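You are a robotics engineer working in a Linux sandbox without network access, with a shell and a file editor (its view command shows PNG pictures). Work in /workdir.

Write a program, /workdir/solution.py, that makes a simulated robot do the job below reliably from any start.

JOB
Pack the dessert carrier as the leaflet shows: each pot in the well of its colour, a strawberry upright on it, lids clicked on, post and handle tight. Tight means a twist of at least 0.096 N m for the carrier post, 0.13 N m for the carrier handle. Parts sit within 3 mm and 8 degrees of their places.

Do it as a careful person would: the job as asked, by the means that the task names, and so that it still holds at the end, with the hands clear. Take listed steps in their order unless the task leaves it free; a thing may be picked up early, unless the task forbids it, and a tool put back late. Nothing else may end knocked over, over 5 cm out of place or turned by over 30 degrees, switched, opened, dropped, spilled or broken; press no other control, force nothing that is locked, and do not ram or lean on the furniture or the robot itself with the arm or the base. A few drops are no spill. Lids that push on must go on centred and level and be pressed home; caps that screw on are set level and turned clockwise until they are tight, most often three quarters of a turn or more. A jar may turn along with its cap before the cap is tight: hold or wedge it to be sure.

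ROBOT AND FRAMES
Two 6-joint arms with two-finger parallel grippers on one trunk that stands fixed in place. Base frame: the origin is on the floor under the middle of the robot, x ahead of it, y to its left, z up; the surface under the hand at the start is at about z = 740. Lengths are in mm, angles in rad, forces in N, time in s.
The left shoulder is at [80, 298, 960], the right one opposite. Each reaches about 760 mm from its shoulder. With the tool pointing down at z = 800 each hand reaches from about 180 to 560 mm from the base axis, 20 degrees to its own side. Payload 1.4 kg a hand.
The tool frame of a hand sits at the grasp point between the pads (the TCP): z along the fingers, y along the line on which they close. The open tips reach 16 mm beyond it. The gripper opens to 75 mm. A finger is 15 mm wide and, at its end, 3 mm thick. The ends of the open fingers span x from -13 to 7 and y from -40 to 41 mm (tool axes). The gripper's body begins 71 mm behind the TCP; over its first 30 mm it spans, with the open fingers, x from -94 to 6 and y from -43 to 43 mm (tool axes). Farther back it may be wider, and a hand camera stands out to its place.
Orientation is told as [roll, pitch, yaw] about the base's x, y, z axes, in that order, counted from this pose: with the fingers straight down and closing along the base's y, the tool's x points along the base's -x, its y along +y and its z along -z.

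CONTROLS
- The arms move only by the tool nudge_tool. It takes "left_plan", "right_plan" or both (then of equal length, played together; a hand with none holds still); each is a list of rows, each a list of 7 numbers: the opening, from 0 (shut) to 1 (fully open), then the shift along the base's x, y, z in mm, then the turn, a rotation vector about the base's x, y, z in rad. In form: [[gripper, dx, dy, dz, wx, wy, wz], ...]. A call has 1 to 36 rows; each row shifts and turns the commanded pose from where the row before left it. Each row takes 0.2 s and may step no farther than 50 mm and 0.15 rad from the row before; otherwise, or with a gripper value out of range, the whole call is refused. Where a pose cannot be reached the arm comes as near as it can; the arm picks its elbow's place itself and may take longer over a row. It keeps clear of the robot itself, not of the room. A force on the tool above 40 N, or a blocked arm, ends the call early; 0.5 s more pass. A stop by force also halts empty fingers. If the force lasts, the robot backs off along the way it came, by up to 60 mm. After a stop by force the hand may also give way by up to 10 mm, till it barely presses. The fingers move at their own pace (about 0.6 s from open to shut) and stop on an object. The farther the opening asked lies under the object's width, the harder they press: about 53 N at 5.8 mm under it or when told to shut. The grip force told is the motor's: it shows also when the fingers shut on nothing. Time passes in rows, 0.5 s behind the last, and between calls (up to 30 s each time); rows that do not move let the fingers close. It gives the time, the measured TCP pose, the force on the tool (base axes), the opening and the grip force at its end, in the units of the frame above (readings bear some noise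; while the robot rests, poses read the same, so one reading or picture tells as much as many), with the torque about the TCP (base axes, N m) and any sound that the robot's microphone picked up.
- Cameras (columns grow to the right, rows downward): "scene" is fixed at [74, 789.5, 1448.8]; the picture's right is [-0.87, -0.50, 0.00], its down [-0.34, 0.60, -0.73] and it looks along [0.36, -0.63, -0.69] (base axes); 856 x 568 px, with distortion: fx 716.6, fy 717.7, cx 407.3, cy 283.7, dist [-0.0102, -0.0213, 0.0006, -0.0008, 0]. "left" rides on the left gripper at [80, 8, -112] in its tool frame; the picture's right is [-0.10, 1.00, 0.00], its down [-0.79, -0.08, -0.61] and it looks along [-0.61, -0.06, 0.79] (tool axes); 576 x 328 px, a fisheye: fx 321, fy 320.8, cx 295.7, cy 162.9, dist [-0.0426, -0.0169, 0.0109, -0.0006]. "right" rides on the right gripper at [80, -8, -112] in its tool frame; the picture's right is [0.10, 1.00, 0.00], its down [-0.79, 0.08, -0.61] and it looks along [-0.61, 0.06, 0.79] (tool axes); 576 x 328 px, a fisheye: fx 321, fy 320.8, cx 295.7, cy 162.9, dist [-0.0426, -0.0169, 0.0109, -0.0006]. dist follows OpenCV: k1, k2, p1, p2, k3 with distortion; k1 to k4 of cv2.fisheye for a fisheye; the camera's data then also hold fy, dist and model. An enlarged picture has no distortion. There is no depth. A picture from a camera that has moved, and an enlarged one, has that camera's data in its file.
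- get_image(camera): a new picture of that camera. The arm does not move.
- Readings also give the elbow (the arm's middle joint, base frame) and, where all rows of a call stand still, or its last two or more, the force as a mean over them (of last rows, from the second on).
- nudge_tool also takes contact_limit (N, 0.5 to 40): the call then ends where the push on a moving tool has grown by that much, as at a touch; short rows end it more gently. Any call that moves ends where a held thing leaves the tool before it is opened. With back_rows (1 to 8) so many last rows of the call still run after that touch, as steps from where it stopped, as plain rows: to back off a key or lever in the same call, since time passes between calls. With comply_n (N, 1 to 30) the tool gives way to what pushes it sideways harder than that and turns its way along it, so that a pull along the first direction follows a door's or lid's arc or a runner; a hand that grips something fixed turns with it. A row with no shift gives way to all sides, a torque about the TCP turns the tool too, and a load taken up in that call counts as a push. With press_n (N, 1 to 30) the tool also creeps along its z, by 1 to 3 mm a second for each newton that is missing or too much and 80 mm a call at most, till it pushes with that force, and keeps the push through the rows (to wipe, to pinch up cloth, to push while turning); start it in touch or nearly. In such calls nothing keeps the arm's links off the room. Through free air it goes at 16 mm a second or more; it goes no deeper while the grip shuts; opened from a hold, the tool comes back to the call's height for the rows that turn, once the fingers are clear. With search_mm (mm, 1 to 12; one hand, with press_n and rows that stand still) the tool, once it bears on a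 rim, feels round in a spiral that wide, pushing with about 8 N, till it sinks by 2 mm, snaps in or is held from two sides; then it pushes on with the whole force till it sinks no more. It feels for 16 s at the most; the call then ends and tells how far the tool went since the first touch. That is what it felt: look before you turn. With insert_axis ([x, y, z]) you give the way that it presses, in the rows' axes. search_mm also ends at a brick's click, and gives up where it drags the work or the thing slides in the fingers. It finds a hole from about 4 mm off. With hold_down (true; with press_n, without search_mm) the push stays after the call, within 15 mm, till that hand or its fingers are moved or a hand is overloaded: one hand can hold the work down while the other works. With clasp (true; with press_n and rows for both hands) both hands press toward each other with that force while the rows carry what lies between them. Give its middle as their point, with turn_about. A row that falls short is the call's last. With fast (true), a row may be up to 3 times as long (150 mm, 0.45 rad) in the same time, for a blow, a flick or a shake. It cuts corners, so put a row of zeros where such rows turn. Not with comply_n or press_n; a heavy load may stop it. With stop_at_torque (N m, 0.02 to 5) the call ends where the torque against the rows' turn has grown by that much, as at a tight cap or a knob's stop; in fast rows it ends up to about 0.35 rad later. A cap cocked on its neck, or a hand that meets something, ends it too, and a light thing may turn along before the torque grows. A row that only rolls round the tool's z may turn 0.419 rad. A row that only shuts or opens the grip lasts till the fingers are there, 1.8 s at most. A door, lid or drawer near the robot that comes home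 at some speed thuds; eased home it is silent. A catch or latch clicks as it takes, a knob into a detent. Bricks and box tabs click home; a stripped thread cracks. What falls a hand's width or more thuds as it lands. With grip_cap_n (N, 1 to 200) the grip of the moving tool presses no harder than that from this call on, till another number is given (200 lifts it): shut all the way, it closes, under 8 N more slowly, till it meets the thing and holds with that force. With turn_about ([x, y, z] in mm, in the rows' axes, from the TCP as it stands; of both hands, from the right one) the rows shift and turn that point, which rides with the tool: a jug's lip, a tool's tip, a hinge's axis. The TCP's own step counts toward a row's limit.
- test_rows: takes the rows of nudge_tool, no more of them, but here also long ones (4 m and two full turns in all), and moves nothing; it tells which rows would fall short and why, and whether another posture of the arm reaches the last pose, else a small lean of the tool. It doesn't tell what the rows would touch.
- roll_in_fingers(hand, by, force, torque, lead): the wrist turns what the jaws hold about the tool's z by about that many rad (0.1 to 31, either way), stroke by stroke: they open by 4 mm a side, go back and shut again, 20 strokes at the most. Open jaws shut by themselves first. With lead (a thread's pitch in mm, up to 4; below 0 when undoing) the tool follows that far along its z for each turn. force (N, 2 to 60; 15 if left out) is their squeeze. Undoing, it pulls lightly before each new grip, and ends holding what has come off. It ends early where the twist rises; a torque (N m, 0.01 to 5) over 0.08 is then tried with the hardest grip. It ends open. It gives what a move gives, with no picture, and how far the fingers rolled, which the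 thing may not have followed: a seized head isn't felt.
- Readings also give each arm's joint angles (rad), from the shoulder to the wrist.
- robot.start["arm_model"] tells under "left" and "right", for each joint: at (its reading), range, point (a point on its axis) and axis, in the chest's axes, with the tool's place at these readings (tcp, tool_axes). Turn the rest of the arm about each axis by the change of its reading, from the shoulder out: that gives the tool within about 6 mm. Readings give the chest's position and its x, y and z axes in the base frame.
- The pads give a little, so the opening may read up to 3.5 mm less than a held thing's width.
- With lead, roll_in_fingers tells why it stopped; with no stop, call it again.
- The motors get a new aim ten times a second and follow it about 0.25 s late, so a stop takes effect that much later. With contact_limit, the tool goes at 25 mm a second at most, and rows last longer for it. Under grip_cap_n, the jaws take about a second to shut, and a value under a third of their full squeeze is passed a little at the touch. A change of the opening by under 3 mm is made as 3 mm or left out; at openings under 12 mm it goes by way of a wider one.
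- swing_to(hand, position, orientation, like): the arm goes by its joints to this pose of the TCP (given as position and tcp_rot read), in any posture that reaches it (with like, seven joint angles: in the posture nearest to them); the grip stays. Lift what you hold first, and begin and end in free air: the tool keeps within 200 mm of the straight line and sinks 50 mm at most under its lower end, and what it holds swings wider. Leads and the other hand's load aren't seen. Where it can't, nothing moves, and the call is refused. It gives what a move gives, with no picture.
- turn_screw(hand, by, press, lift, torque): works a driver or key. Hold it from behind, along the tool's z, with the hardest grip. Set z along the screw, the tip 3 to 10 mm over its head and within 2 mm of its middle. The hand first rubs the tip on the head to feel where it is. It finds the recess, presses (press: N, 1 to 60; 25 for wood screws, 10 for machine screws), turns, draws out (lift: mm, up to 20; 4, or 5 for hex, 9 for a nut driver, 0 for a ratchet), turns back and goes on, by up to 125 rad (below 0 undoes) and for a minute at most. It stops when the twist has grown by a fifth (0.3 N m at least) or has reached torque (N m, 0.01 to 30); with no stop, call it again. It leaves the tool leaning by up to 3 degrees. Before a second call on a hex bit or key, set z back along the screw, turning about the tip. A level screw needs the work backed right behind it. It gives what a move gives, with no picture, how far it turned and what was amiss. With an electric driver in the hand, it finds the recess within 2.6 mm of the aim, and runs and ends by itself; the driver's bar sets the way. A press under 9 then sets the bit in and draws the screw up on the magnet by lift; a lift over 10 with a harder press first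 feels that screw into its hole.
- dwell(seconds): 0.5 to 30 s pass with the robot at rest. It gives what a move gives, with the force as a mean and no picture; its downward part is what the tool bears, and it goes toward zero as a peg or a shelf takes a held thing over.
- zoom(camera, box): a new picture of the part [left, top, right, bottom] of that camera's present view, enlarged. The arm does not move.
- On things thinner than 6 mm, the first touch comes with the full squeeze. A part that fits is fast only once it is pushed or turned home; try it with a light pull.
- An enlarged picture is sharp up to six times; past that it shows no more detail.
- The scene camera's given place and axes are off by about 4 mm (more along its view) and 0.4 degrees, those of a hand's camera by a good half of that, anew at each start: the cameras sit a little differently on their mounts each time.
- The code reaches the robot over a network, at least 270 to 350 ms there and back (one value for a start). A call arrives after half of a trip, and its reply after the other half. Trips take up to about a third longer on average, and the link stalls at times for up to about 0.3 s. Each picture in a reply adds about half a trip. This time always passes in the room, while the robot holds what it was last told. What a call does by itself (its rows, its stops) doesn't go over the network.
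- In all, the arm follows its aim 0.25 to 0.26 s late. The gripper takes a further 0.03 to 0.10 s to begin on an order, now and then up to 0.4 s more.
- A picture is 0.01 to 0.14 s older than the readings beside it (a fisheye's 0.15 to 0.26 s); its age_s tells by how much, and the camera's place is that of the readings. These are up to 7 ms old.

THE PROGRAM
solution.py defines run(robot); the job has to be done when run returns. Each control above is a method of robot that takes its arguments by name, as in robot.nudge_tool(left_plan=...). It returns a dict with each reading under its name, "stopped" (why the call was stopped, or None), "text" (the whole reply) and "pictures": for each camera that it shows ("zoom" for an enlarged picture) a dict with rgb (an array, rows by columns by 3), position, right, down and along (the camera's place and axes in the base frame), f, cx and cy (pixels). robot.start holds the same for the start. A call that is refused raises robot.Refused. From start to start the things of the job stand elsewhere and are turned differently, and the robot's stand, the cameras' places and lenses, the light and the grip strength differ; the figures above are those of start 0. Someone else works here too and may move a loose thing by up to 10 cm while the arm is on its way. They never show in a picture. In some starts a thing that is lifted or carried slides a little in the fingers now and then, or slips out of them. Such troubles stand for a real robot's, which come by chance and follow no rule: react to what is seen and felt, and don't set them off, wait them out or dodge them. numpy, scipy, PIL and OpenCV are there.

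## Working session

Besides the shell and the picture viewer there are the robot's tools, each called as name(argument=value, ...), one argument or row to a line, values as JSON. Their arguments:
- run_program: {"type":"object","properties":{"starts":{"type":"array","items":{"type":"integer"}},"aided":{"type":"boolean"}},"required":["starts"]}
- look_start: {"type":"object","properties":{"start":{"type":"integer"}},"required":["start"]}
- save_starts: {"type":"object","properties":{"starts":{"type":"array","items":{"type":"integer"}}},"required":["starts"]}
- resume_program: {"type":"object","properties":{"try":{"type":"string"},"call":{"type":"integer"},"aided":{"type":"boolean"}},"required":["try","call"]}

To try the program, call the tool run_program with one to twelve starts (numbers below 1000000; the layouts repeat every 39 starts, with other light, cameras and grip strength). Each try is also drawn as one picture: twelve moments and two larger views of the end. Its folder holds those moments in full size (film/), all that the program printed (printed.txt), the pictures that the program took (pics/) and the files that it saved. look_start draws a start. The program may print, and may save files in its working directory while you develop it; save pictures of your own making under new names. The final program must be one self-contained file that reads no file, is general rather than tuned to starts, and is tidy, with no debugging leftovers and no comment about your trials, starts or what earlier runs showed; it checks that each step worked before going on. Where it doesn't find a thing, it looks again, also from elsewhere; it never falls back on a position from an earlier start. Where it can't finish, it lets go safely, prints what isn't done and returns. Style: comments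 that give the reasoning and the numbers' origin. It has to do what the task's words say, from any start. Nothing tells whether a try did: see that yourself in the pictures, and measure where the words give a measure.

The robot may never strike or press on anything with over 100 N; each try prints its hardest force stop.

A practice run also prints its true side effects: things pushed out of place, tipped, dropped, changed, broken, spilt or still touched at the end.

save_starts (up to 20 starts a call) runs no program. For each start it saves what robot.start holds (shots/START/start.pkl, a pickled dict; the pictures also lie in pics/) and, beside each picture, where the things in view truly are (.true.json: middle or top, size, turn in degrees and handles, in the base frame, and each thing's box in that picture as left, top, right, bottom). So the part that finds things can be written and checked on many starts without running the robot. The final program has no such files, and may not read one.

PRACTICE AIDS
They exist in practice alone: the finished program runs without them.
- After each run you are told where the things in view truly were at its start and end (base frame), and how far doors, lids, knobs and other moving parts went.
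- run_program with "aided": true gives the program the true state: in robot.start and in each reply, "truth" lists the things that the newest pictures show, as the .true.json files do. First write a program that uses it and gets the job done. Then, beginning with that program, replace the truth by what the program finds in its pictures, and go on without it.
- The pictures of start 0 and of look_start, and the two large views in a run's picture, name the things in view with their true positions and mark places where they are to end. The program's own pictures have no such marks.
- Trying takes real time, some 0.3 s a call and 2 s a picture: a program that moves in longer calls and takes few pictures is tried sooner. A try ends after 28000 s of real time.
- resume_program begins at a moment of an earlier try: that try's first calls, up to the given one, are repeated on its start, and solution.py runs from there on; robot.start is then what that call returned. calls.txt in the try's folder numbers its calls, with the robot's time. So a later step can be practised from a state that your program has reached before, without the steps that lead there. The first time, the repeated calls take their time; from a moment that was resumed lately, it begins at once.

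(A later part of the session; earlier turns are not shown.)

```bash
cd /workdir && cat src/g_job.py src/h_run.py
```

```text
# ------------------------------------------------------------------- the job

class Fitting(NamedTuple):
    """How a part goes on, in mm: its seat's height in the base's frame, and heights above that seat."""
    seat: float
    clear: float   # to pass over what it goes onto
    entry: float   # where it meets the rim of its hole
    within: float  # how exactly it has to be aimed there
    slack: float = 3.0  # how far from its seat it may be seen afterwards


FITTINGS = {POST: Fitting(PLATE_TOP, 12, 12, 0.7), PACK: Fitting(PLATE_TOP, 121, POST_SHOULDER, 1.0),
            **dict.fromkeys(POTS.values(), Fitting(PLATE_TOP, 12.3, 9.4, 1.5)),
            BERRY: Fitting(PLATE_TOP + FLUFF_TOP, 8.5, 0, 0.9, 1.9), LID: Fitting(PLATE_TOP + 51, 31, 9, 0.8),
            DISC: Fitting(106.3, 29, 29, 0.7, 7), HANDLE: Fitting(124.3, 12, 12, 0.7)}
# N m: half as much again as the job asks, since the joints' friction blurs the reading.
TWIST = {POST: 0.17, HANDLE: 0.2}
# rad a row. A stop comes a row late: on the smooth post the pads slip, but the handle has to be turned slowly.
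TURN_STEP = {POST: 0.088, HANDLE: 0.035}
LEAST_TURN = 6 * np.pi  # both threads run for four turns: what sticks much sooner is cocked, not tight
BASE_WEIGHT = 7.5  # N
TOWER = Body(rounded_box((78, 78, 124), 30, (0, 0, 0)))  # the room that the packed carrier takes


def strokes(costs):
    """From the costs of the poses at YAWS: the cost and the angle of the best clockwise stroke from each."""
    worst = np.maximum.accumulate([np.roll(costs, k, axis=-1) for k in range(19)])[1:]
    scores = np.moveaxis(worst, 0, -1) + 0.3 * np.arange(17, -1, -1)
    return scores.min(-1), YAWS[scores.argmin(-1) + 1]


class Packer(Hands):
    """The steps of the leaflet."""

    def sweeping(self, shift):
        """The ground that the base sweeps on a shift."""
        centre, *plan = column(self.base.solids()[0])
        return [(centre + share * shift, *plan) for share in np.linspace(0, 1, 8)]

    def base_site(self):
        """The shift that brings the base within easy reach of both arms, and the things that lie in its way."""
        plate, light = column(self.base.solids()[0]), self.light_things()
        taken = ~self.table_top() & (norm(GRID - plate[0]) < 420) & (beside(GRID, plate) > 14)
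        for thing in light:
            taken &= norm(GRID - thing.frame[:2, 3]) > thing.kind.radius + 16
        points = np.vstack([[thing.frame[:2, 3] for thing in light] or np.zeros((0, 2)), GRID[taken]])
        needed = np.r_[[thing.kind.radius + 12 for thing in light], np.full(taken.sum(), 6)]
        needed = np.minimum(needed, beside(points, plate) - 2)  # what is close already may stay so
        best = np.inf, None
        for shift in sorted(around(240)[::3, ::3].reshape(-1, 2), key=norm):
            reach = np.array([norm(plate[0] + shift - arm.root[:2]) for arm in self.arms])
            # Beyond 470 mm an arm can't give the handle half a turn; each thing moved is some risk.
            cost = ((np.maximum(reach - 450, 0) / 60) ** 2).sum() + 20 * (reach.min() > 470) + 1.5 * shift.any() + norm(shift) / 200
            if cost < best[0]:
                met = np.min([beside(points, one) for one in self.sweeping(shift)], 0) < needed
                if not met[len(light):].any() and cost + 1.5 * met.sum() < best[0]:
                    best = cost + 1.5 * met.sum(), (shift, list(itertools.compress(light, met)))
        say("site", round(best[0], 1), plate[0], best[1][0], [t.kind.name for t in best[1][1]])  # DEV
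        return best[1]

    def draw_base_near(self):
        """If the base stands too far off, clear its way and carry it by its stud, just off the table."""
        self.empty_hands()
        shapes = grasps(GRIPS[BASE], YAWS)
        for _ in range(4):
            shift, in_way = self.base_site()
            if not shift.any():
                return
            goal = shifted(self.base.frame, [*shift, 0])
            for thing in in_way:
                self.put_down(self.fetch(thing.kind, chosen=thing), avoid=self.sweeping(shift))
            costs = np.array([self.rate_pick(arm, self.base, self.base.frame @ shapes)
                              + self.rate(arm, goal @ shapes, OPEN / 2, self.columns([self.base]), lambda t: [backed(t, 60)])
                              for arm in self.arms])
            arm, shape = self.choose(costs + LEAN_COSTS[:, None], shapes, self.base)
            if self.take(arm, self.base, shape):
                self.note_lifted(self.base)
                start, end = arm.tool(), shifted(arm.tool(), [*shift, 0])
                stations = [start, raised(start, 10), raised(end, 10), end]
                path = np.vstack([arm.q, arm.q, *(arm.line(*leg) for leg in itertools.pairwise(stations))])
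                path = np.vstack([path, path[-1], path[-1]])
                borne = np.minimum(np.arange(len(path)), np.arange(len(path))[::-1]).clip(0, 3) / 3
                bear = [arm.push(q, -BASE_WEIGHT * share, self.base.hold[:3, 3]) for q, share in zip(path, borne)]
                done = arm.follow(path, False, bear)
                say("carried", done, gap(arm.tool(), end) * DEG, arm.force, arm.width)  # DEV
                self.let_go(arm, 70)
                self.move_base(upright(*self.base.frame[:2, 3], yaw=yaw_of(self.base.frame)))
                self.sight_base(arm.look())
                if norm(gap(self.base.frame, goal)[:2]) < 15:
                    return
        raise Trouble("the carrier base could not be brought within reach")

    def clear_round_base(self):
        """Set aside, while the hand can still get at them, the things that the packed carrier would hem in."""
        tower = [column(body) for body in placed([TOWER], self.base.frame)]
        for thing in self.loose():
            tools = thing.frame @ grasps(GRIPS[thing.kind], GRIPS[thing.kind].yaws)
            if min(self.rate_pick(arm, thing, tools, tower, self.loose()).min() for arm in self.arms) >= BLOCKED:
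                try:
                    self.put_down(self.fetch(thing.kind, chosen=thing), avoid=tower)
                except OutOfReach:  # its neighbours are in the way; they will be gone in its turn
                    pass

    def rate_seat(self, arm, kind, seat, tools):
        """The cost of putting a part on its seat from each of some poses, and of its first turn if it has a thread."""
        costs = self.rate_put(arm, kind, self.base.frame @ seat, tools, FITTINGS[kind].clear)
        return strokes(costs)[0] if kind in TWIST else costs

    def uses(self, kind, seat):
        tools = self.base.frame @ seat @ grasps(GRIPS[kind], YAWS)
        blind = (kind is PACK) * (LEANS > 0.6)  # from over the post, a camera that leans more looks past the base
        slant = (kind is BERRY) * 4 * LEANS.clip(0)  # no hole guides a berry, and the steeper the view the truer the aim
        return np.array([self.rate_seat(arm, kind, seat, tools).min(1) + BLOCKED * blind + slant for arm in self.arms])

    def best_turn(self, arm, kind, seat, tools):
        """Which of the poses at YAWS is best for putting a part on its seat."""
        # Most of the base is in view when the camera looks inward over the well.
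        costs = self.rate_seat(arm, kind, seat, tools) - 0.01 * (tools[:, :3, 0] @ self.base.frame[:3, :3] @ (seat[:3, 3] * [1, 1, 0]))
        say("put", round(costs.min(), 1), costs.argmin())  # DEV
        if costs.min() > BLOCKED - 1:
            raise Trouble(f"the place of the {kind.name} is out of reach")
        return costs.argmin()

    def sight_under(self, view, thing):
        """The base's pose for the work with a part; the disc hides it, so there the sighting before has to do."""
        return self.base.latest if thing.kind is DISC else self.sight_base(view, thing)

    def present(self, arm, seat):
        """Bring the held part over its seat and measure both; gives the pose to put it in."""
        thing, target = arm.held, self.base.frame @ seat
        tools = self.put_poses(thing, target)
        k = self.best_turn(arm, thing.kind, seat, tools)
        hover = raised(tools[k], FITTINGS[thing.kind].clear + 16)
        self.travel(arm, hover if thing.kind is DISC else self.overlooking(arm, hover, target))
        self.check_hold(arm)
        view = arm.look()
        self.sight_held(view)
        target = self.sight_under(view, thing) @ seat @ upright(0, 0, 0, YAWS[k])
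        hover = raised(target @ inv(thing.hold), FITTINGS[thing.kind].clear + 14)
        if norm(gap(hover, arm.tool())[:2]) > 4:
            self.move(arm, hover, 25)
        return target

    def rehearse(self, kind, seat, uses):
        """Sight the base with an empty hand from where the part will be put on; that arm alone is then fit for it."""
        part = self.search(kind)[0]
        picks = [self.rate_pick(arm, part, part.frame @ grasps(GRIPS[kind], YAWS)).min(1).clip(0, 4) for arm in self.arms]
        k, lean = np.unravel_index((uses + picks + LEAN_COSTS).argmin(), uses.shape)
        arm, tools = self.arms[k], self.base.frame @ seat @ grasps(GRIPS[kind], YAWS)[lean]
        self.use(arm)
        arm.opening = OPEN
        hover = raised(tools[self.best_turn(arm, kind, seat, tools)], FITTINGS[kind].clear + 16)
        self.travel(arm, self.overlooking(arm, hover, self.base.frame))
        self.sight_base(arm.look())
        uses[1 - k] = BLOCKED

    def overlooking(self, arm, tool, target):
        """The pose drawn back toward its camera's side until the camera sees the base under the target."""
        foot, back = np.r_[target[:2, 3], TABLE + PLATE_TOP], tool[:3, 0] * [1, 1, 0]
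        for _ in range(10):
            _, down, along = apply(inv(tool @ arm.mount), foot)
            further = shifted(tool, 10 * back / norm(back))
            if down / along > -0.33 or not self.roomy(arm, further, 12):
                break
            tool = further
        return tool

    def release(self, arm, seat):
        """Let go of a part at its seat, and see that it has come to rest there."""
        thing = self.let_go(arm, 60)
        thing.seat = seat @ upright(0, 0, 0, yaw_of(thing.frame) - yaw_of(self.base.frame))
        thing.frame = self.base.frame @ thing.seat
        self.packed.append(thing)
        if thing.kind in TWIST:
            return
        view = arm.look()
        base = self.sight_under(view, thing)
        thing.frame = base @ thing.seat
        fit = self.sight(view, thing, (3, 0.4 if thing.kind is BERRY else 2, 0.01, 0))  # a berry can't hang on a rim
        if fit.support < 0.55:
            fit = best_fit([fit, self.sight(view, thing, (8, 5, 0.1, 0), reaches=(24, 12, 6, 3, 2))])
        miss = gap(inv(base) @ fit.frame, thing.seat)
        say("CHECK", thing.kind.name, round(fit.support, 2), fit.count, miss * DEG)  # DEV
        keep("check " + thing.kind.name, view, fit.frame, fit.seen)  # DEV
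        if fit.support < 0.35:
            self.packed.remove(thing)
            if thing.kind in FALLS:
                self.recover(thing)
                if thing in self.sighted and norm((thing.frame - base @ seat)[:2, 3]) < 30:  # it is there, but askew
                    self.forget(thing)
                    thing.seat = inv(self.base.frame) @ thing.frame
                    self.packed.append(thing)
            raise Trouble(f"the {thing.kind.name} has not stayed in its place")
        if norm(miss[:2]) > FITTINGS[thing.kind].slack or miss[2] > 4.5 or norm(miss[3:5]) > 0.1:
            thing.seat = nudged(thing.seat, miss)
            self.move_base(self.base.frame)
            raise Trouble(f"the {thing.kind.name} is not well in its place")

    def put_in(self, kind, at=(0, 0)):
        """Put a part on its seat: the one in hand or askew there from a try before, or else one from the table."""
        fitting = FITTINGS[kind]
        seat = pose((*at[:2], fitting.seat))
        arm = self.empty_hands(but=kind)
        if arm is None:
            askew = next((one for one in self.packed if one.kind is kind and norm((one.seat - seat)[:2, 3]) < 30), None)
            uses = self.uses(kind, seat)
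            if kind is DISC and not askew:
                self.rehearse(kind, seat, uses)
            arm = self.fetch(kind, uses[..., None], askew)
        target = self.present(arm, seat)
        arm.snapped = False
        self.lower(arm, target, fitting.entry, fitting.within)
        if kind is BERRY:
            self.centre(arm, seat)
        elif kind is LID:
            self.click(arm, target)
        elif kind in TWIST:
            self.start_thread(arm, target)
        elif self.height_over(arm, target) > 3:
            raise Trouble(f"the {kind.name} does not go all the way down")
        self.release(arm, seat)

    def centre(self, arm, seat):
        """No hole guides a berry. But while it rests on the fluff its height is sure, so a picture tells how far off it is."""
        thing = arm.held
        for _ in range(4):
            view, now = arm.look(), arm.tool() @ thing.hold
            place = (self.sight_base(view, thing) @ seat)[:3, 3]
            fit = locate(view, BERRY, pose((*now[:2, 3], place[2]), now[:3, :3]), (2.5, 0.3, 0.02, 0), (10, 6, 3, 2))
            say("centre", round(fit.support, 2), fit.count, fit.frame[:3, 3] - place, now[:3, 3] - place)  # DEV
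            keep("centre", view, fit.frame, fit.seen)  # DEV
            if fit.support < 0.45 or norm((fit.frame[:3, 3] - place)[:2]) < 1.1:
                return
            thing.hold = inv(arm.tool()) @ fit.frame
            point = thing.hold[:3, 3]
            arm.dip(point, place[2] + 5)
            arm.aim(point, place, 0.6)
            arm.dip(point, place[2] + 0.7, TOUCH)  # the new hold already counts in the arm's give

    def click(self, arm, target):
        """Press a lid home, which takes about 12 N. On its pot it no longer bends, so it can be gripped firmly."""
        point = arm.held.hold[:3, 3]
        arm.grip(0, 25)
        for force in (6, 9, 12, 15, 18, 22):
            if not arm.snapped and self.height_over(arm, target) > -6:
                q = arm.dipped(point, apply(arm.tool(), point)[2] - 1)
                arm.follow([q, q], False, arm.push(q, force, point))
                say("press", force, gap(arm.tool() @ arm.held.hold, target) * DEG, arm.force, arm.width, arm.snapped)  # DEV
        if not arm.snapped:
            raise Trouble("the lid does not click on")

    def turn(self, arm, target, push):
        """Turn the held part clockwise as far as the arm goes; gives the angle at which it came tight, if it did."""
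        thing = arm.held
        now = arm.tool() @ thing.hold
        target = pose((*target[:2, 3], now[2, 3] - 0.3), target[:3, :3]) @ upright(0, 0, 0, yaw_of(now) - yaw_of(target))
        angle = strokes(self.rate(arm, self.put_poses(thing, target), GRIPS[thing.kind].width + 9, self.columns([thing]),
                                  lambda t: [backed(t, 25), backed(t, 60)]))[1][0]
        path = arm.solve(self.put_poses(thing, target, -np.linspace(0, angle, int(angle / TURN_STEP[thing.kind]) + 2)[1:]))
        done = arm.follow(path, False, [arm.push(q, push, thing.hold[:3, 3]) for q in path], stop_at_torque=TWIST[thing.kind])
        say("turn", round(np.degrees(angle)), done, gap(arm.tool() @ thing.hold, target) * DEG, arm.force, arm.torque, arm.width, arm.reply[arm.name + "_torque"], (arm.command - arm.q) * 1e3)  # DEV
        turned = abs(gap(arm.tool() @ thing.hold, target)[5])
        thing.turned += turned
        return np.inf if done else turned

    def start_thread(self, arm, target):
        arm.held.turned = 0.0
        self.turn(arm, target, 4)
        before = self.height_over(arm, target)
        point = arm.held.hold[:3, 3]
        arm.follow([arm.dipped(point, target[2, 3] + before + 7)] * 2, False)
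        say("pull", round(before, 1), round(self.height_over(arm, target), 1), arm.force)  # DEV
        if self.height_over(arm, target) > before + 4.5:
            raise Trouble(f"the {arm.held.kind.name} has not caught its thread")

    def tighten(self, kind):
        """Turn a part on, stroke by stroke, until it has come tight and a fresh stroke finds it so at once."""
        self.empty_hands()
        thing = next(one for one in self.packed if one.kind is kind)
        shapes, angles = grasps(GRIPS[kind], YAWS), [np.inf]
        for _ in range(24):
            costs = np.array([strokes(self.rate_pick(arm, thing, thing.frame @ shapes))[0] for arm in self.arms])
            arm, shape = self.choose(costs + LEAN_COSTS[:, None] + BLOCKED * ~np.isin(YAWS, GRIPS[kind].yaws), shapes, thing)
            if self.take(arm, thing, shape):
                angles.append(self.turn(arm, thing.frame, 3))
                self.let_go(arm, 40)
                thing.seat = pose(thing.seat[:3, 3]) @ upright(0, 0, 0, yaw_of(thing.frame) - yaw_of(self.base.frame))
                self.move_base(self.base.frame)
                if angles[-2] < np.inf and angles[-1] < 0.45 and thing.turned > LEAST_TURN:
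                    return
        raise Trouble(f"the {kind.name} does not come tight")

    def stand_handle(self):
        """The handle lies on its side. One hand holds it up by its bar's end, and the other takes it from the top."""
        giver = self.fetch(LAID_HANDLE, BLOCKED * np.r_[0, 0, np.ones(len(SPARE_HOLDS))])
        taker = self.arms[giver is self.arms[0]]
        self.sight_held(giver.look())
        hold = giver.held.hold @ HANDLE_LYING
        # The taker's fingers widen away from its camera, so the camera goes to the giver's end of the bar.
        shape = grasp(GRIPS[HANDLE], np.pi * (inv(hold)[0, 3] > 0), 0.0)
        meeting = self.meeting({giver: inv(hold), taker: shape})
        self.travel(giver, meeting @ inv(hold))
        self.check_hold(giver)
        handle = Thing(HANDLE, giver.tool() @ hold, 0)
        taker.opening = GRIPS[HANDLE].opening
        self.travel(taker, backed(handle.frame @ shape, 140))
        self.move(taker, backed(handle.frame @ shape, LOOK_BACK), 25)
        fingers = placed(hand_screens(giver.width), giver.tool())
        view = taker.look()
        fit = locate(view, HANDLE, handle.frame, (4, 4, 0.02, 0.02), (14, 8, 4, 2), fingers)
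        say("offer", round(fit.support, 2), fit.count, fit.x * DEG)  # DEV
        keep("offer", view, fit.frame, fit.seen)  # DEV
        handle.frame = fit.frame
        if not self.reach_for(taker, handle, shape, (2, 2, 0.01, 0.02), fingers):
            raise Trouble("the handle could not be passed from hand to hand")
        self.kinds = KINDS + [HANDLE]
        self.let_go(giver, 110)
        self.park(giver)
        uses = self.uses(HANDLE, pose(UP * FITTINGS[HANDLE].seat))
        say("uses", uses)  # DEV
        if uses[self.arms.index(taker), LEANS == 0] > uses.min() + 2:
            self.put_down(taker, self.arms[uses.min(1).argmin()])

    def put_handle_on(self):
        if self.wanted(HANDLE) and self.search(HANDLE, LAID_HANDLE)[0].kind is LAID_HANDLE:
            self.stand_handle()
        self.put_in(HANDLE)

    def meeting(self, shapes):
        """A pose in the air that both arms can hold, each from its own side."""
        axes = np.array([rot(yaw * UP) @ rot([roll, 0, 0]) @ rot([0, pitch, 0]) for yaw in YAWS[::2]
                         for roll in np.arange(-1.2, 1.3, 0.3) for pitch in (-0.5, -0.25, 0, 0.25, 0.5)])
        frames = np.array([pose((x, y, z), one) for x in (300, 360, 420) for y in (-80, 0, 80) for z in (950, 1000) for one in axes])
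        room, apart = np.inf, 0
        for arm, shape in shapes.items():
            for back in (0, 140):
                room = np.minimum(room, arm.room(arm.solve(backed(frames @ shape, back))))
            apart = apart - arm.side * (frames @ shape @ pose(-TCP_FROM_WRIST))[:, 1, 3]
        score = 2.5 * np.minimum(room, 0.3) + np.minimum(apart - 200, 0) / 300 + 0.1 * frames[:, 2, 2]
        for k in np.argsort(-score)[:200]:
            if room[k] > 0 and all(self.roomy(arm, frames[k] @ shape, 29) for arm, shape in shapes.items()):
                say("meeting", frames[k], room[k], apart[k])  # DEV
                return frames[k]
        raise Trouble("the hands can't meet")

    def steps(self):
        """The leaflet's steps in their order, each with what it is to bring about."""
        def in_well(kind, colour):
            return lambda: self.put_in(kind, self.well(colour))

        return [("find the parts", self.survey),
                ("account for all of them", self.take_stock),
                ("bring the base within reach", self.draw_base_near),
                ("clear the ground round the base", self.clear_round_base),
                ("put the post on", lambda: self.put_in(POST)),
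                ("tighten the post", lambda: self.tighten(POST)),
                ("put the cool pack over the post", lambda: self.put_in(PACK)),
                *((f"put the {colour} pot in its well", in_well(POTS[colour], colour)) for colour in FLAVOURS),
                *((f"put a strawberry on the {colour} pot", in_well(BERRY, colour)) for colour in FLAVOURS),
                *((f"click a lid onto the {colour} pot", in_well(LID, colour)) for colour in FLAVOURS),
                ("put the keeper disc on", lambda: self.put_in(DISC)),
                ("put the handle on", self.put_handle_on),
                ("tighten the handle", lambda: self.tighten(HANDLE)),
                ("draw the hands back", lambda: self.park(*self.arms))]

    def withdraw(self, keep_hold):
        """Get the hands clear after a step has failed; a part in hand is kept, or set down on the table."""
        for arm in self.arms:
            if arm.held and not self.still_holds(arm):
                arm.held = None
            if arm.held and arm.held in (self.base, *self.packed):
                self.let_go(arm)
            if arm.tool()[2, 3] < 950:
                self.move(arm, arm.above(arm.tool(), 960), 14)
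        for arm in self.arms:
            if arm.held and (not keep_hold or arm.held.kind in (DISC, LAID_HANDLE)):  # the disc would hide the base
                self.put_down(arm)

    def attempt(self, step):
        """Do a step; gives the last trouble if it fails.

        A part in hand gets a second try at once; all other tries begin with a fresh look at everything.
        """
        trouble = None
        for tried in range(TRIES):
            try:
                if tried:
                    self.withdraw(keep_hold=tried % 2)
                if tried > any(arm.held for arm in self.arms) and self.base:
                    self.resurvey()
                step()
                return None
            except (Trouble, self.robot.Refused) as error:
                trouble = error
                say("TROUBLE", error)  # DEV
                print("T", len(LOG.L), error)  # DEV
        return trouble


TRIES = 5


def run(robot):
    packer = Packer(robot)
    steps = packer.steps()
    steps = dev_steps(packer, steps)  # DEV
    for index, (_, step) in enumerate(steps):
        trouble = packer.attempt(step)
        checkpoint(packer, _)  # DEV
        if trouble:
            try:
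                packer.withdraw(keep_hold=False)
                packer.park(*packer.arms)
            except (Trouble, robot.Refused) as error:
                print(f"The hands could not be drawn back: {error}.")
            print(f"Stopped because {trouble}. Not done: {'; '.join(name for name, _ in steps[index:])}.")
            return
    print("The carrier is packed.")
```

```bash
cd /workdir && cat src/e_world.py
```

```text
# --------------------------------------------------------------- calibration

def calibrate(arms, base):
    """Fit both arms' error models to all the sightings of the base and of known places; gives the base's pose."""
    size = len(ERROR_SPREAD)
    data = [[np.array(column) for column in zip(*arm.sightings)] for arm in arms]

    def residuals(x):
        out = [x[:-3]]
        for k, arm in enumerate(arms):
            if arm.sightings:
                q, in_camera, whiten, known = data[k]
                place = np.where(np.isnan(known), upright(*x[-3:-1], yaw=x[-1]), known)
                seen = arm.tool(q, x[k * size:(k + 1) * size] * ERROR_SPREAD) @ arm.mount @ in_camera
                miss = np.c_[(seen - place)[:, :3, 3], rotvec(seen[:, :3, :3] @ place[:, :3, :3].transpose(0, 2, 1))]
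                out.append(np.einsum("nij,nj->ni", whiten, miss).ravel())
        return np.concatenate(out)

    first = np.r_[np.ravel([arm.errors / ERROR_SPREAD for arm in arms]), base[:2, 3], yaw_of(base)]
    x = least_squares(residuals, first, loss="soft_l1", f_scale=2.0, x_scale="jac", max_nfev=15).x
    for k, arm in enumerate(arms):
        arm.errors = x[k * size:(k + 1) * size] * ERROR_SPREAD
    return upright(*x[-3:-1], yaw=x[-1])


def note_sighting(view, frame, cover, known=np.full((4, 4), np.nan)):
    """Keep a sighting of the base, or of a known place; joint play adds about 0.8 mm and 3 mrad to the fit's doubt."""
    whiten = np.linalg.inv(np.linalg.cholesky(cover + np.diag([0.8, 0.8, 0.6, 0.003, 0.003, 0.003]) ** 2))
    view.arm.sightings.append((view.q, inv(view.frame) @ frame, whiten, known))


# ----------------------------------------------------------------- obstacles

# The slab on which the arms stand overhangs the table; its size is measured in pictures.
SLAB_FRONT, SLAB_END = 160.0, 430.0
SLAB = Body(rounded_box((120, SLAB_END, 30), 0.5, (SLAB_FRONT - 120, 0, 830)), GLOOM, ("table", "floor", "brown", "pink"), 400)


def column(body):
    """An upright prism, with a rounded rectangle for its ground plan, that holds the body."""
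    flat = body.points[:, :2].astype(np.float32)
    centre, size, degrees = cv2.minAreaRect(flat)
    spare = size[0] * size[1] - cv2.contourArea(cv2.convexHull(flat))
    corner = min(np.sqrt(max(spare, 0) / (4 - np.pi)), min(size) / 2)
    return np.array(centre), rot(np.radians(degrees) * UP)[:2, :2], np.array(size) / 2 - corner, corner, body.points[:, 2].max()


def beside(points, column):
    """How far points (x, y) lie outside a column's ground plan."""
    centre, axes, half, corner, _ = column
    local = abs((points - centre) @ axes) - half
    return norm(np.maximum(local, 0)) + np.minimum(local.max(-1), 0) - corner


def box_points(low, high, step):
    grid = np.stack(np.meshgrid(*(np.linspace(a, b, int((b - a) / step) + 2) for a, b in zip(low, high))), -1).reshape(-1, 3)
    return grid[((grid == low) | (grid == high)).any(1)]


def hand_points(opening):
    """Points on the fingers, the gripper's body and motor, and the camera with its bracket, as pictures show them."""
    fingers = np.array([a + share * (b - a) for side in (1, -1) for a, b in itertools.pairwise(finger(opening, side))
                        for share in np.linspace(0, 1, int((a[0, 2] - b[0, 2]) / 9) + 1, endpoint=False)])
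    root = box_points((-95, opening / 2, -66), (-76, opening / 2 + 26, -50), 30)
    camera = apply(pose((88, 0, -122), rot([0, np.pi / 4, 0])), box_points((-12, -13, -12), (12, 13, 12), 20))
    return np.vstack([fingers.reshape(-1, 3), (fingers[:, :2] + fingers[:, 2:]).reshape(-1, 3) / 2, root, root * [1, -1, 1],
                      box_points((-94, -43, -101), (7, 43, -66), 18), box_points((-74, -30, -200), (-14, 30, -125), 40),
                      box_points((8, -13, -128), (72, 13, -117), 27), camera])


WRIST_MOTOR = box_points((-146, -33, -203), (-84, 33, -133), 34)  # juts out, and does not roll with the tool


# ----------------------------------------------------------------- the world

DEV_FITS = []  # DEV
FARTHEST = 730.0  # from an arm's foot: nothing that lies further off can be a part of the job


class Thing:
    """A thing on the table, as far as the pictures bear it out, or in a hand, or packed."""

    def __init__(self, kind, frame, doubt):
        self.kind, self.frame, self.doubt, self.trust = kind, frame, doubt, 0.0
        self.view, self.latest = None, frame  # the last view of it, and its pose by that view alone
        self.hold = None  # its pose in the tool's frame, while it is held
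        self.seat = None  # its pose in the base's frame, once it is packed
        self.turned = 0.0  # how far it has been screwed on
        self.inspected = False  # whether it has been seen from three sides since it last moved

    def solids(self):
        return placed(self.kind.solids, self.frame)

    def middle(self):
        return apply(self.frame, UP * self.kind.height / 2)


class World:
    """Where everything is."""

    def __init__(self, robot):
        self.robot, self.arms = robot, [Arm(robot, name) for name in ("left", "right")]
        self.base, self.kinds = None, list(KINDS)
        self.sighted, self.packed = [], []
        self.blanks = []  # (kind, place) of sightings that a closer look did not bear out
        self.bare, self.green = np.zeros((2, *GRID.shape[:2]), np.float32)  # where table and board have been seen
        self.votes = np.zeros((len(WELLS), len(FLAVOURS)))  # for each well's colour
        self.scenery = np.full(GRID.shape[:2], np.inf)  # how far off the leaflet and the like are

    def wanted(self, kind):
        """How many things of a kind should be lying on the table."""
        taken = self.packed + self.fallen() + [arm.held for arm in self.arms if arm.held]
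        taken += [thing for thing in self.sighted if thing.kind is HANDLE and kind is LAID_HANDLE]
        return kind.number - sum(thing.kind.name == kind.name for thing in taken)

    def fallen(self):
        return [thing for thing in self.sighted if thing.kind is not thing.kind.upright]

    def loose(self, *kinds):
        """The best attested things on the table."""
        return [thing for kind in kinds or self.kinds for thing in
                sorted((one for one in self.sighted if one.kind is kind), key=lambda one: -one.trust)[:max(self.wanted(kind), 0)]]

    def solids(self, without=()):
        things = self.loose() + self.fallen() + self.packed + ([self.base] if self.base else [])
        return [body for thing in things if thing not in without for body in thing.solids()]

    def stacked(self, frame):
        """What is packed in the same well as a place: it lies between the fingers, and is no obstacle."""
        return [thing for thing in self.packed if norm(thing.seat[:2, 3]) > 20 > norm((thing.frame - frame)[:2, 3])]

    def columns(self, without=()):
        feet = [Body(lathe([(50, -100), (50, 40)], arm.root)) for arm in self.arms]
        return [column(body) for body in self.solids(without) + self.board() + placed([SLAB], pose((3, 0, 0))) + feet]

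    def clearance(self, arm, q, points, columns, enough=30.0):
        """For each posture of an arm: how near its wrist and some points of its tool come to anything."""
        parts = ((arm.tool(q), points), (arm.tool(q * (np.arange(6) != ROLL)), WRIST_MOTOR))
        points = np.concatenate([one @ np.swapaxes(at[..., :3, :3], -1, -2) + at[..., None, :3, 3] for at, one in parts], -2)
        x, y, z = np.moveaxis(points, -1, 0)
        cell = np.moveaxis(((points[..., :2] - GRID[0, 0]) / GRID_STEP).astype(int).clip(0, np.array(GRID.shape[:2]) - 1), -1, 0)
        least = np.minimum(3 * (z - TABLE), enough)  # flat tops are known better than the places of things
        least = np.minimum(least, np.maximum(self.scenery[tuple(cell)], z - TABLE - 300))
        for one in columns:
            reach = abs(one[1]) @ one[2] + one[3] + enough
            near = (z < one[4] + enough) & (abs(x - one[0][0]) < reach[0]) & (abs(y - one[0][1]) < reach[1])
            if near.any():
                side, over = beside(points[near, :2], one), (z[near] - one[4]) * (3 if one[4] < TABLE + 10 else 1)
                least[near] = np.minimum(least[near], np.where(np.minimum(side, over) > 0, np.hypot(side, over), np.maximum(side, over)))
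        return least.min(-1)

    def screens(self, view, point, reach, without=()):
        """The solids that may hide something within reach of a point."""
        eye, found = view.frame[:3, 3], []
        held = view.arm.held
        solids = self.solids(without) + ([] if held in (None, *without) else placed(held.kind.solids, view.arm.tool(view.q) @ held.hold))
        for body in solids:
            middle = body.points.mean(0)
            share = (middle - eye) @ (point - eye) / norm(point - eye) ** 2
            if 0 < share < 1 and norm(eye + share * (point - eye) - middle) < reach + norm(body.points - middle).max():
                found.append(body)
        return found + [SLAB] * bool(eye[0] < SLAB_FRONT)

    def sight(self, view, thing, spread, screens=(), **options):
        """Fit a thing to a view, from where it is thought to be."""
        screens = [*screens, *self.screens(view, thing.middle(), thing.kind.radius, [thing, self.base])]
        return locate(view, thing.kind, thing.frame, spread, screens=screens, **options)

    def forget(self, thing):
        self.sighted = [one for one in self.sighted if one is not thing]

    def dismiss(self, thing):
        self.forget(thing)
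        self.blanks.append((thing.kind.upright, thing.frame[:2, 3]))

    def dismissed(self, kind, places):
        return np.any([norm(places - place) < 25 for one, place in self.blanks if one is kind], 0)

    def move_base(self, frame):
        self.base.frame = frame
        for thing in self.packed:
            thing.frame = frame @ thing.seat

    def note_wells(self, view, base):
        """Count the colours on the wells' rings while they are empty; older views fade, as the base may turn."""
        if not any(thing.kind in POTS.values() for thing in self.packed):
            uv = view.project(apply(base, [lathe([(31.5, 12)], well) for well in WELLS]))
            self.votes = 0.7 * self.votes + np.transpose([(view.share((name,), uv) * view.visible(uv)).sum(1) for name in FLAVOURS])

    def well(self, colour):
        """The well of a colour, by the order of the four that the pictures bear out best."""
        order = max(itertools.permutations(range(len(WELLS))), key=lambda order: self.votes[order, range(len(WELLS))].sum())
        return WELLS[order[FLAVOURS.index(colour)]]

    def note_bare(self, view):
        self.bare = np.maximum(self.bare, ground(view, ("table",), 0)[0])
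        self.green = np.maximum(self.green, ground(view, ("green",), BOARD_TOP)[0])

    def note_lifted(self, thing):
        """Where a thing stood on the table itself, the table is bare."""
        if thing.frame[2, 3] < TABLE + 3:
            self.bare[beside(GRID, column(thing.solids()[0])) < 9] = 1

    def board(self):
        """The green board that the post comes on, and its two pegs; nothing if it has not been seen."""
        cells = GRID[largest_patch(cv2.erode(self.green, np.ones((3, 3))) > 0.5)]
        if len(cells) < 250:
            return []
        centre, axes, half = column(Body(np.c_[cells, cells[:, 0]]))[:3]
        along = axes[:, half.argmax()]
        frame = upright(*centre, yaw=np.arctan2(along[1], along[0]))
        return placed([Body(rounded_box((100, 35, 4), 1, (0, 0, 4)))]
                      + [Body(lathe([(5, 8), (5, 22)], (x, 0, 0))) for x in (-PEG_OFFSET, PEG_OFFSET)], frame)

    def table_top(self):
        """The bare table on the grid, without stray patches of its colour."""
        _, labels, stats, _ = cv2.connectedComponentsWithStats((self.bare > 0.5).astype(np.uint8))
        return (labels > 0) & (stats[labels, cv2.CC_STAT_AREA] > 0.1 * (labels > 0).sum())

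    def map_scenery(self):
        """Great patches at the back where no table shows are the leaflet and the like: note how far away they are."""
        top = self.table_top()
        unknown = ~top & np.maximum.accumulate(top)
        for one in self.columns():
            unknown &= beside(GRID, one) > 25
        great = cv2.morphologyEx(unknown.astype(np.uint8), cv2.MORPH_OPEN, ring(0, 60)(around(60)).astype(np.uint8))
        self.scenery = cv2.distanceTransform(1 - great, cv2.DIST_L2, 5) * GRID_STEP

    def observe(self, view):
        """Bring the map of loose things up to date with a view."""
        self.note_bare(view)
        eye, plate = view.frame[:3, 3], column(self.base.solids()[0])
        table = GRID[self.table_top()].astype(np.float32)
        for kind in filter(self.wanted, self.kinds):
            for score, frame in kind.spot(view, PROOF[kind][0]):
                if (not within(table, frame[None, :2, 3])[0] or (kind in POTS.values() and beside(frame[:2, 3], plate) < 10)
                        or min(norm(frame[:2, 3] - arm.root[:2]) for arm in self.arms) > FARTHEST or self.dismissed(kind, frame[:2, 3])
                        or any(norm((one.frame - frame)[:2, 3]) < one.kind.radius + 10 for one in self.fallen())):
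                    continue
                known = [one for one in self.sighted if one.kind is kind and norm(one.frame[:2, 3] - frame[:2, 3]) < 26 + 0.3 * kind.radius]
                frame = self.supported(view, kind, frame)
                screens = self.screens(view, apply(frame, UP * kind.height / 2), kind.radius, known)
                fit = locate(view, kind, frame, (6, 1.5, 0.005, 0.1), (6, 4, 2.5), screens)
                if kind is POST and not proven(kind, fit):  # on its peg it may lean by 9 degrees; the marks find its tip
                    away, tip = heading(np.arctan2(*(frame[:3, 3] - eye)[1::-1])), pose(UP * kind.height)
                    fit = best_fit(locate(view, kind, nudged(frame @ tip, np.r_[0, 0, 0, lean * away]) @ inv(tip),
                                          (6, 1.5, 0.02, 0), (6, 4, 2.5), screens) for lean in (-0.13, 0.13))
                if proven(kind, fit):
                    ray = fit.frame[:3, 3] - eye
                    doubt = 0.01 * norm(ray) ** 2 / abs(ray[2]) * np.sqrt(sum(body.count for body in kind.bodies) / fit.count)
                    self.merge(known[0] if known else None, Thing(kind, fit.frame, doubt), view)
            for thing in [one for one in self.sighted if one.kind is kind and one.view is not view]:
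                self.miss(thing, view)

    def miss(self, thing, view):
        """Trust a thing less that should have been spotted in a view; forget it only if its very colour is gone."""
        eye, middle = view.frame[:3, 3], thing.middle()
        rim = middle + lathe([(thing.kind.radius + 10, 0)])[::9]
        if (norm(middle - eye) < min(480, 2 * (eye - middle)[2]) and view.visible(view.project(rim)).all()
                and not any(body.covers(eye, rim).any() for body in self.screens(view, middle, thing.kind.radius, [thing]))
                and not proven(thing.kind, self.sight(view, thing, (4, 1, 0.005, 0.05)))):
            height, region, names, _ = thing.kind.marks[0]
            area = around(thing.kind.radius + 10).reshape(-1, 2)
            marked = apply(thing.frame @ inv(thing.kind.rests), np.insert(area[region(area)], 2, height, axis=1))
            thing.trust -= 1.5 if view.share(names, view.project(marked)).mean() < 0.35 else 0.4 * thing.trust
            if thing.trust <= 0:
                self.forget(thing)

    def merge(self, known, seen, view):
        if known is None:
            known = seen
            self.sighted.append(seen)
        else:
            seen.frame = aligned(seen.frame, known.frame, seen.kind.period)
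            step = gap(seen.frame, known.frame)
            # The nearer picture counts for much more, since its errors are not independent of the others'.
            share = known.doubt ** 4 / (known.doubt ** 4 + seen.doubt ** 4)
            known.frame, known.doubt = nudged(known.frame, share * step), min(known.doubt, seen.doubt)
        known.trust, known.view, known.latest = min(known.trust + 1, 2.5), view, seen.frame

    def supported(self, view, kind, frame):
        """A spotted thing's pose, drawn up the line of sight if it turns out to rest on the slate or the board."""
        ray = view.frame[:3, 3] - frame[:3, 3]
        if kind is BERRY:
            higher = shifted(frame, ray * MAT_TOP / ray[2])
            uv = view.project(higher[:3, 3] + lathe([(18, 0)]))
            dark, table = (view.share(names, uv).mean() for names in (GLOOM, ("table",)))
            return higher if dark > table else frame
        if kind is LAID_HANDLE:
            higher = shifted(frame, ray * BOARD_TOP / ray[2])
            weight = apply(higher, (0, -7, 0))[:2]
            return higher if any(beside(weight, column(body)) < 3 for body in self.board()) else frame
        return frame

    # -- fallen things

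    def strays(self, kind, views):
        """The points where some views agree on a patch of a kind's colour that nothing on the map accounts for, best first."""
        fall = FALLS[kind]
        alike = [one for one in self.loose() + self.packed if one.kind in FALLS and FALLS[one.kind].colour == fall.colour]
        for view in views:
            view.classes["stray"] = view.classes[fall.colour].copy()
            for body in (body for one in alike + [self.base] * (fall.colour == "white") for body in one.solids()):
                outline = view.project(body.outline(view.frame[:3, 3])[0])
                if view.visible(outline).any():
                    cv2.fillPoly(view.classes["stray"], [np.rint(outline).astype(np.int32)], 0)
                    cv2.polylines(view.classes["stray"], [np.rint(outline).astype(np.int32)], True, 0, 7)
        inner, outer = (ring(*radii)(around(fall.patch + 20)).astype(np.float32)
                        for radii in ((0, fall.patch), (fall.patch + 8, fall.patch + 20)))
        columns, heights, scores = self.columns(), np.arange(8, 100, 9), []
        support = np.max([(beside(GRID, one) < fall.width / 2) * (one[4] - TABLE) for one in columns if one[4] < 830], 0)
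        for height in heights:
            share, seen = np.sum([ground(view, ("stray",), height) for view in views], 0)
            score = average(share / np.maximum(seen, 1.5), inner / inner.sum() - outer / outer.sum())
            scores.append(score * (height < support + fall.width / 2 + 12))
        on_table = within(GRID[self.table_top()].astype(np.float32), GRID.reshape(-1, 2), 10).reshape(GRID.shape[:2])
        near = np.min([norm(GRID - arm.root[:2]) for arm in self.arms], 0) < FARTHEST
        scores, found = np.array(scores) * (on_table & near & (self.scenery > 0) & ~self.dismissed(kind, GRID)), []
        while len(found) < 4 and scores.max() > 0.04:
            level, *cell = np.unravel_index(scores.argmax(), scores.shape)
            found.append(np.r_[GRID[tuple(cell)], TABLE + heights[level]])
            say("stray", kind.name, round(scores.max(), 2), found[-1])  # DEV
            scores[:, norm(GRID - GRID[tuple(cell)]) < fall.patch + 30] = 0
        return found

    def fit_any_way(self, kind, views, point):
        """The kind and frame of a thing that some views show round a point, however it lies; None if they show none."""
        fall, fits = FALLS[kind], []
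        screens = [self.screens(view, point, fall.patch, [self.base, *self.stacked(pose(point))]) for view in views]
        for tilt, turn in np.radians(fall.rests):
            for yaw in RING[::3 if kind is POST else 6 if tilt % np.pi or kind is BERRY else len(RING)]:
                centre = pose(point, rot(yaw * UP) @ rot([0, tilt, 0]) @ rot(turn * UP))

                def own(x, shift=0.0):
                    return shifted(nudged(centre, x[:6]), shift) @ pose(-UP * fall.middle)

                hiding = [placed(bodies, inv(own(np.zeros(6)))) + fall.bodies * (kind is POST) for bodies in screens]
                # Each view may be a millimetre or two adrift of the others.
                fit = Fit(lambda x: [(view, inv(view.frame) @ own(x, x[6 + 3 * k:9 + 3 * k]), fall.bodies, hiding[k])
                                     for k, view in enumerate(views)], [8] * 3 + [0.25] * 3 + [1.2] * 3 * len(views), (16, 8, 4, 2))
                fit.frame = own(fit.x)
                if kind in POTS.values() and self.upside_down(views, fit.frame):
                    fit.frame = fit.frame @ pose(UP * (2 + FLUFF_TOP), DOWN_AXES)
                fit.found = self.resting(kind, fit.frame)
                fits += [fit] * bool(fit.found)
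        fit = max(fits, key=lambda one: one.score, default=None)
        say("anyway", kind.name, point, fit and (round(fit.support, 2), fit.count, fit.frame[:3, 2], fit.found[1][:3, 3], np.round(fit.score), np.round(max([f.score for f in fits if (f.found[0] is kind) != (fit.found[0] is kind)], default=-99))))  # DEV
        DEV_FITS[:] = fits  # DEV
        return fit.found if fit and fit.support > (0.7 if kind is BERRY else 0.45) and fit.count > 30 else None

    @staticmethod
    def upside_down(views, frame):
        """Whether a pot's biscuit base, the end that differs more from its middle, is at the top of a frame."""
        outward, colours = lathe([(1, 0)]) @ frame[:3, :3].T, []
        for view in views:
            eye = view.frame[:3, 3] - frame[:3, 3]
            uv = view.project(apply(frame, lathe([(24.9, z) for z in (6, 27, 47)]))).reshape(3, -1, 2)
            facing = (outward @ eye > 0.35 * norm(eye)) & view.visible(uv).all(0)
            colours.append(log_colour(view.colours(uv[:, facing]), view.table))
        colours = np.concatenate(colours, -1)
        low, middle, high = np.median(colours, -1).T * [1, 1, 0.3] if colours.size else np.zeros((3, 3))
        return norm(high - middle) > norm(low - middle)

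    def resting(self, kind, frame):
        """For a thing whose own frame has any tilt: the fitting kind and its level frame; None if nothing bears it up there."""
        axis, middle = frame[:3, 2] * (np.sign(frame[2, 2]) if kind is PACK else 1), apply(frame, UP * FALLS[kind].middle)
        degrees = round(np.degrees(np.arccos(axis[2].clip(-1, 1))))
        degrees = 0 if degrees < (20 if kind is BERRY else 7) else 180 if degrees > 168 else degrees
        fallen = tilted(kind, degrees)
        height = middle[2] - apply(fallen.lying, UP * FALLS[kind].middle)[2] - TABLE
        tops = [one[4] - TABLE for one in self.columns() if one[4] < 830 and beside(middle[:2], one) < fallen.radius]
        if not -6 < height < max([MAT_TOP] + tops) + 5:
            return None
        level = upright(*middle[:2], TABLE + height * (height > 3.5), np.arctan2(axis[1], axis[0]))
        return fallen if degrees else kind, level
```

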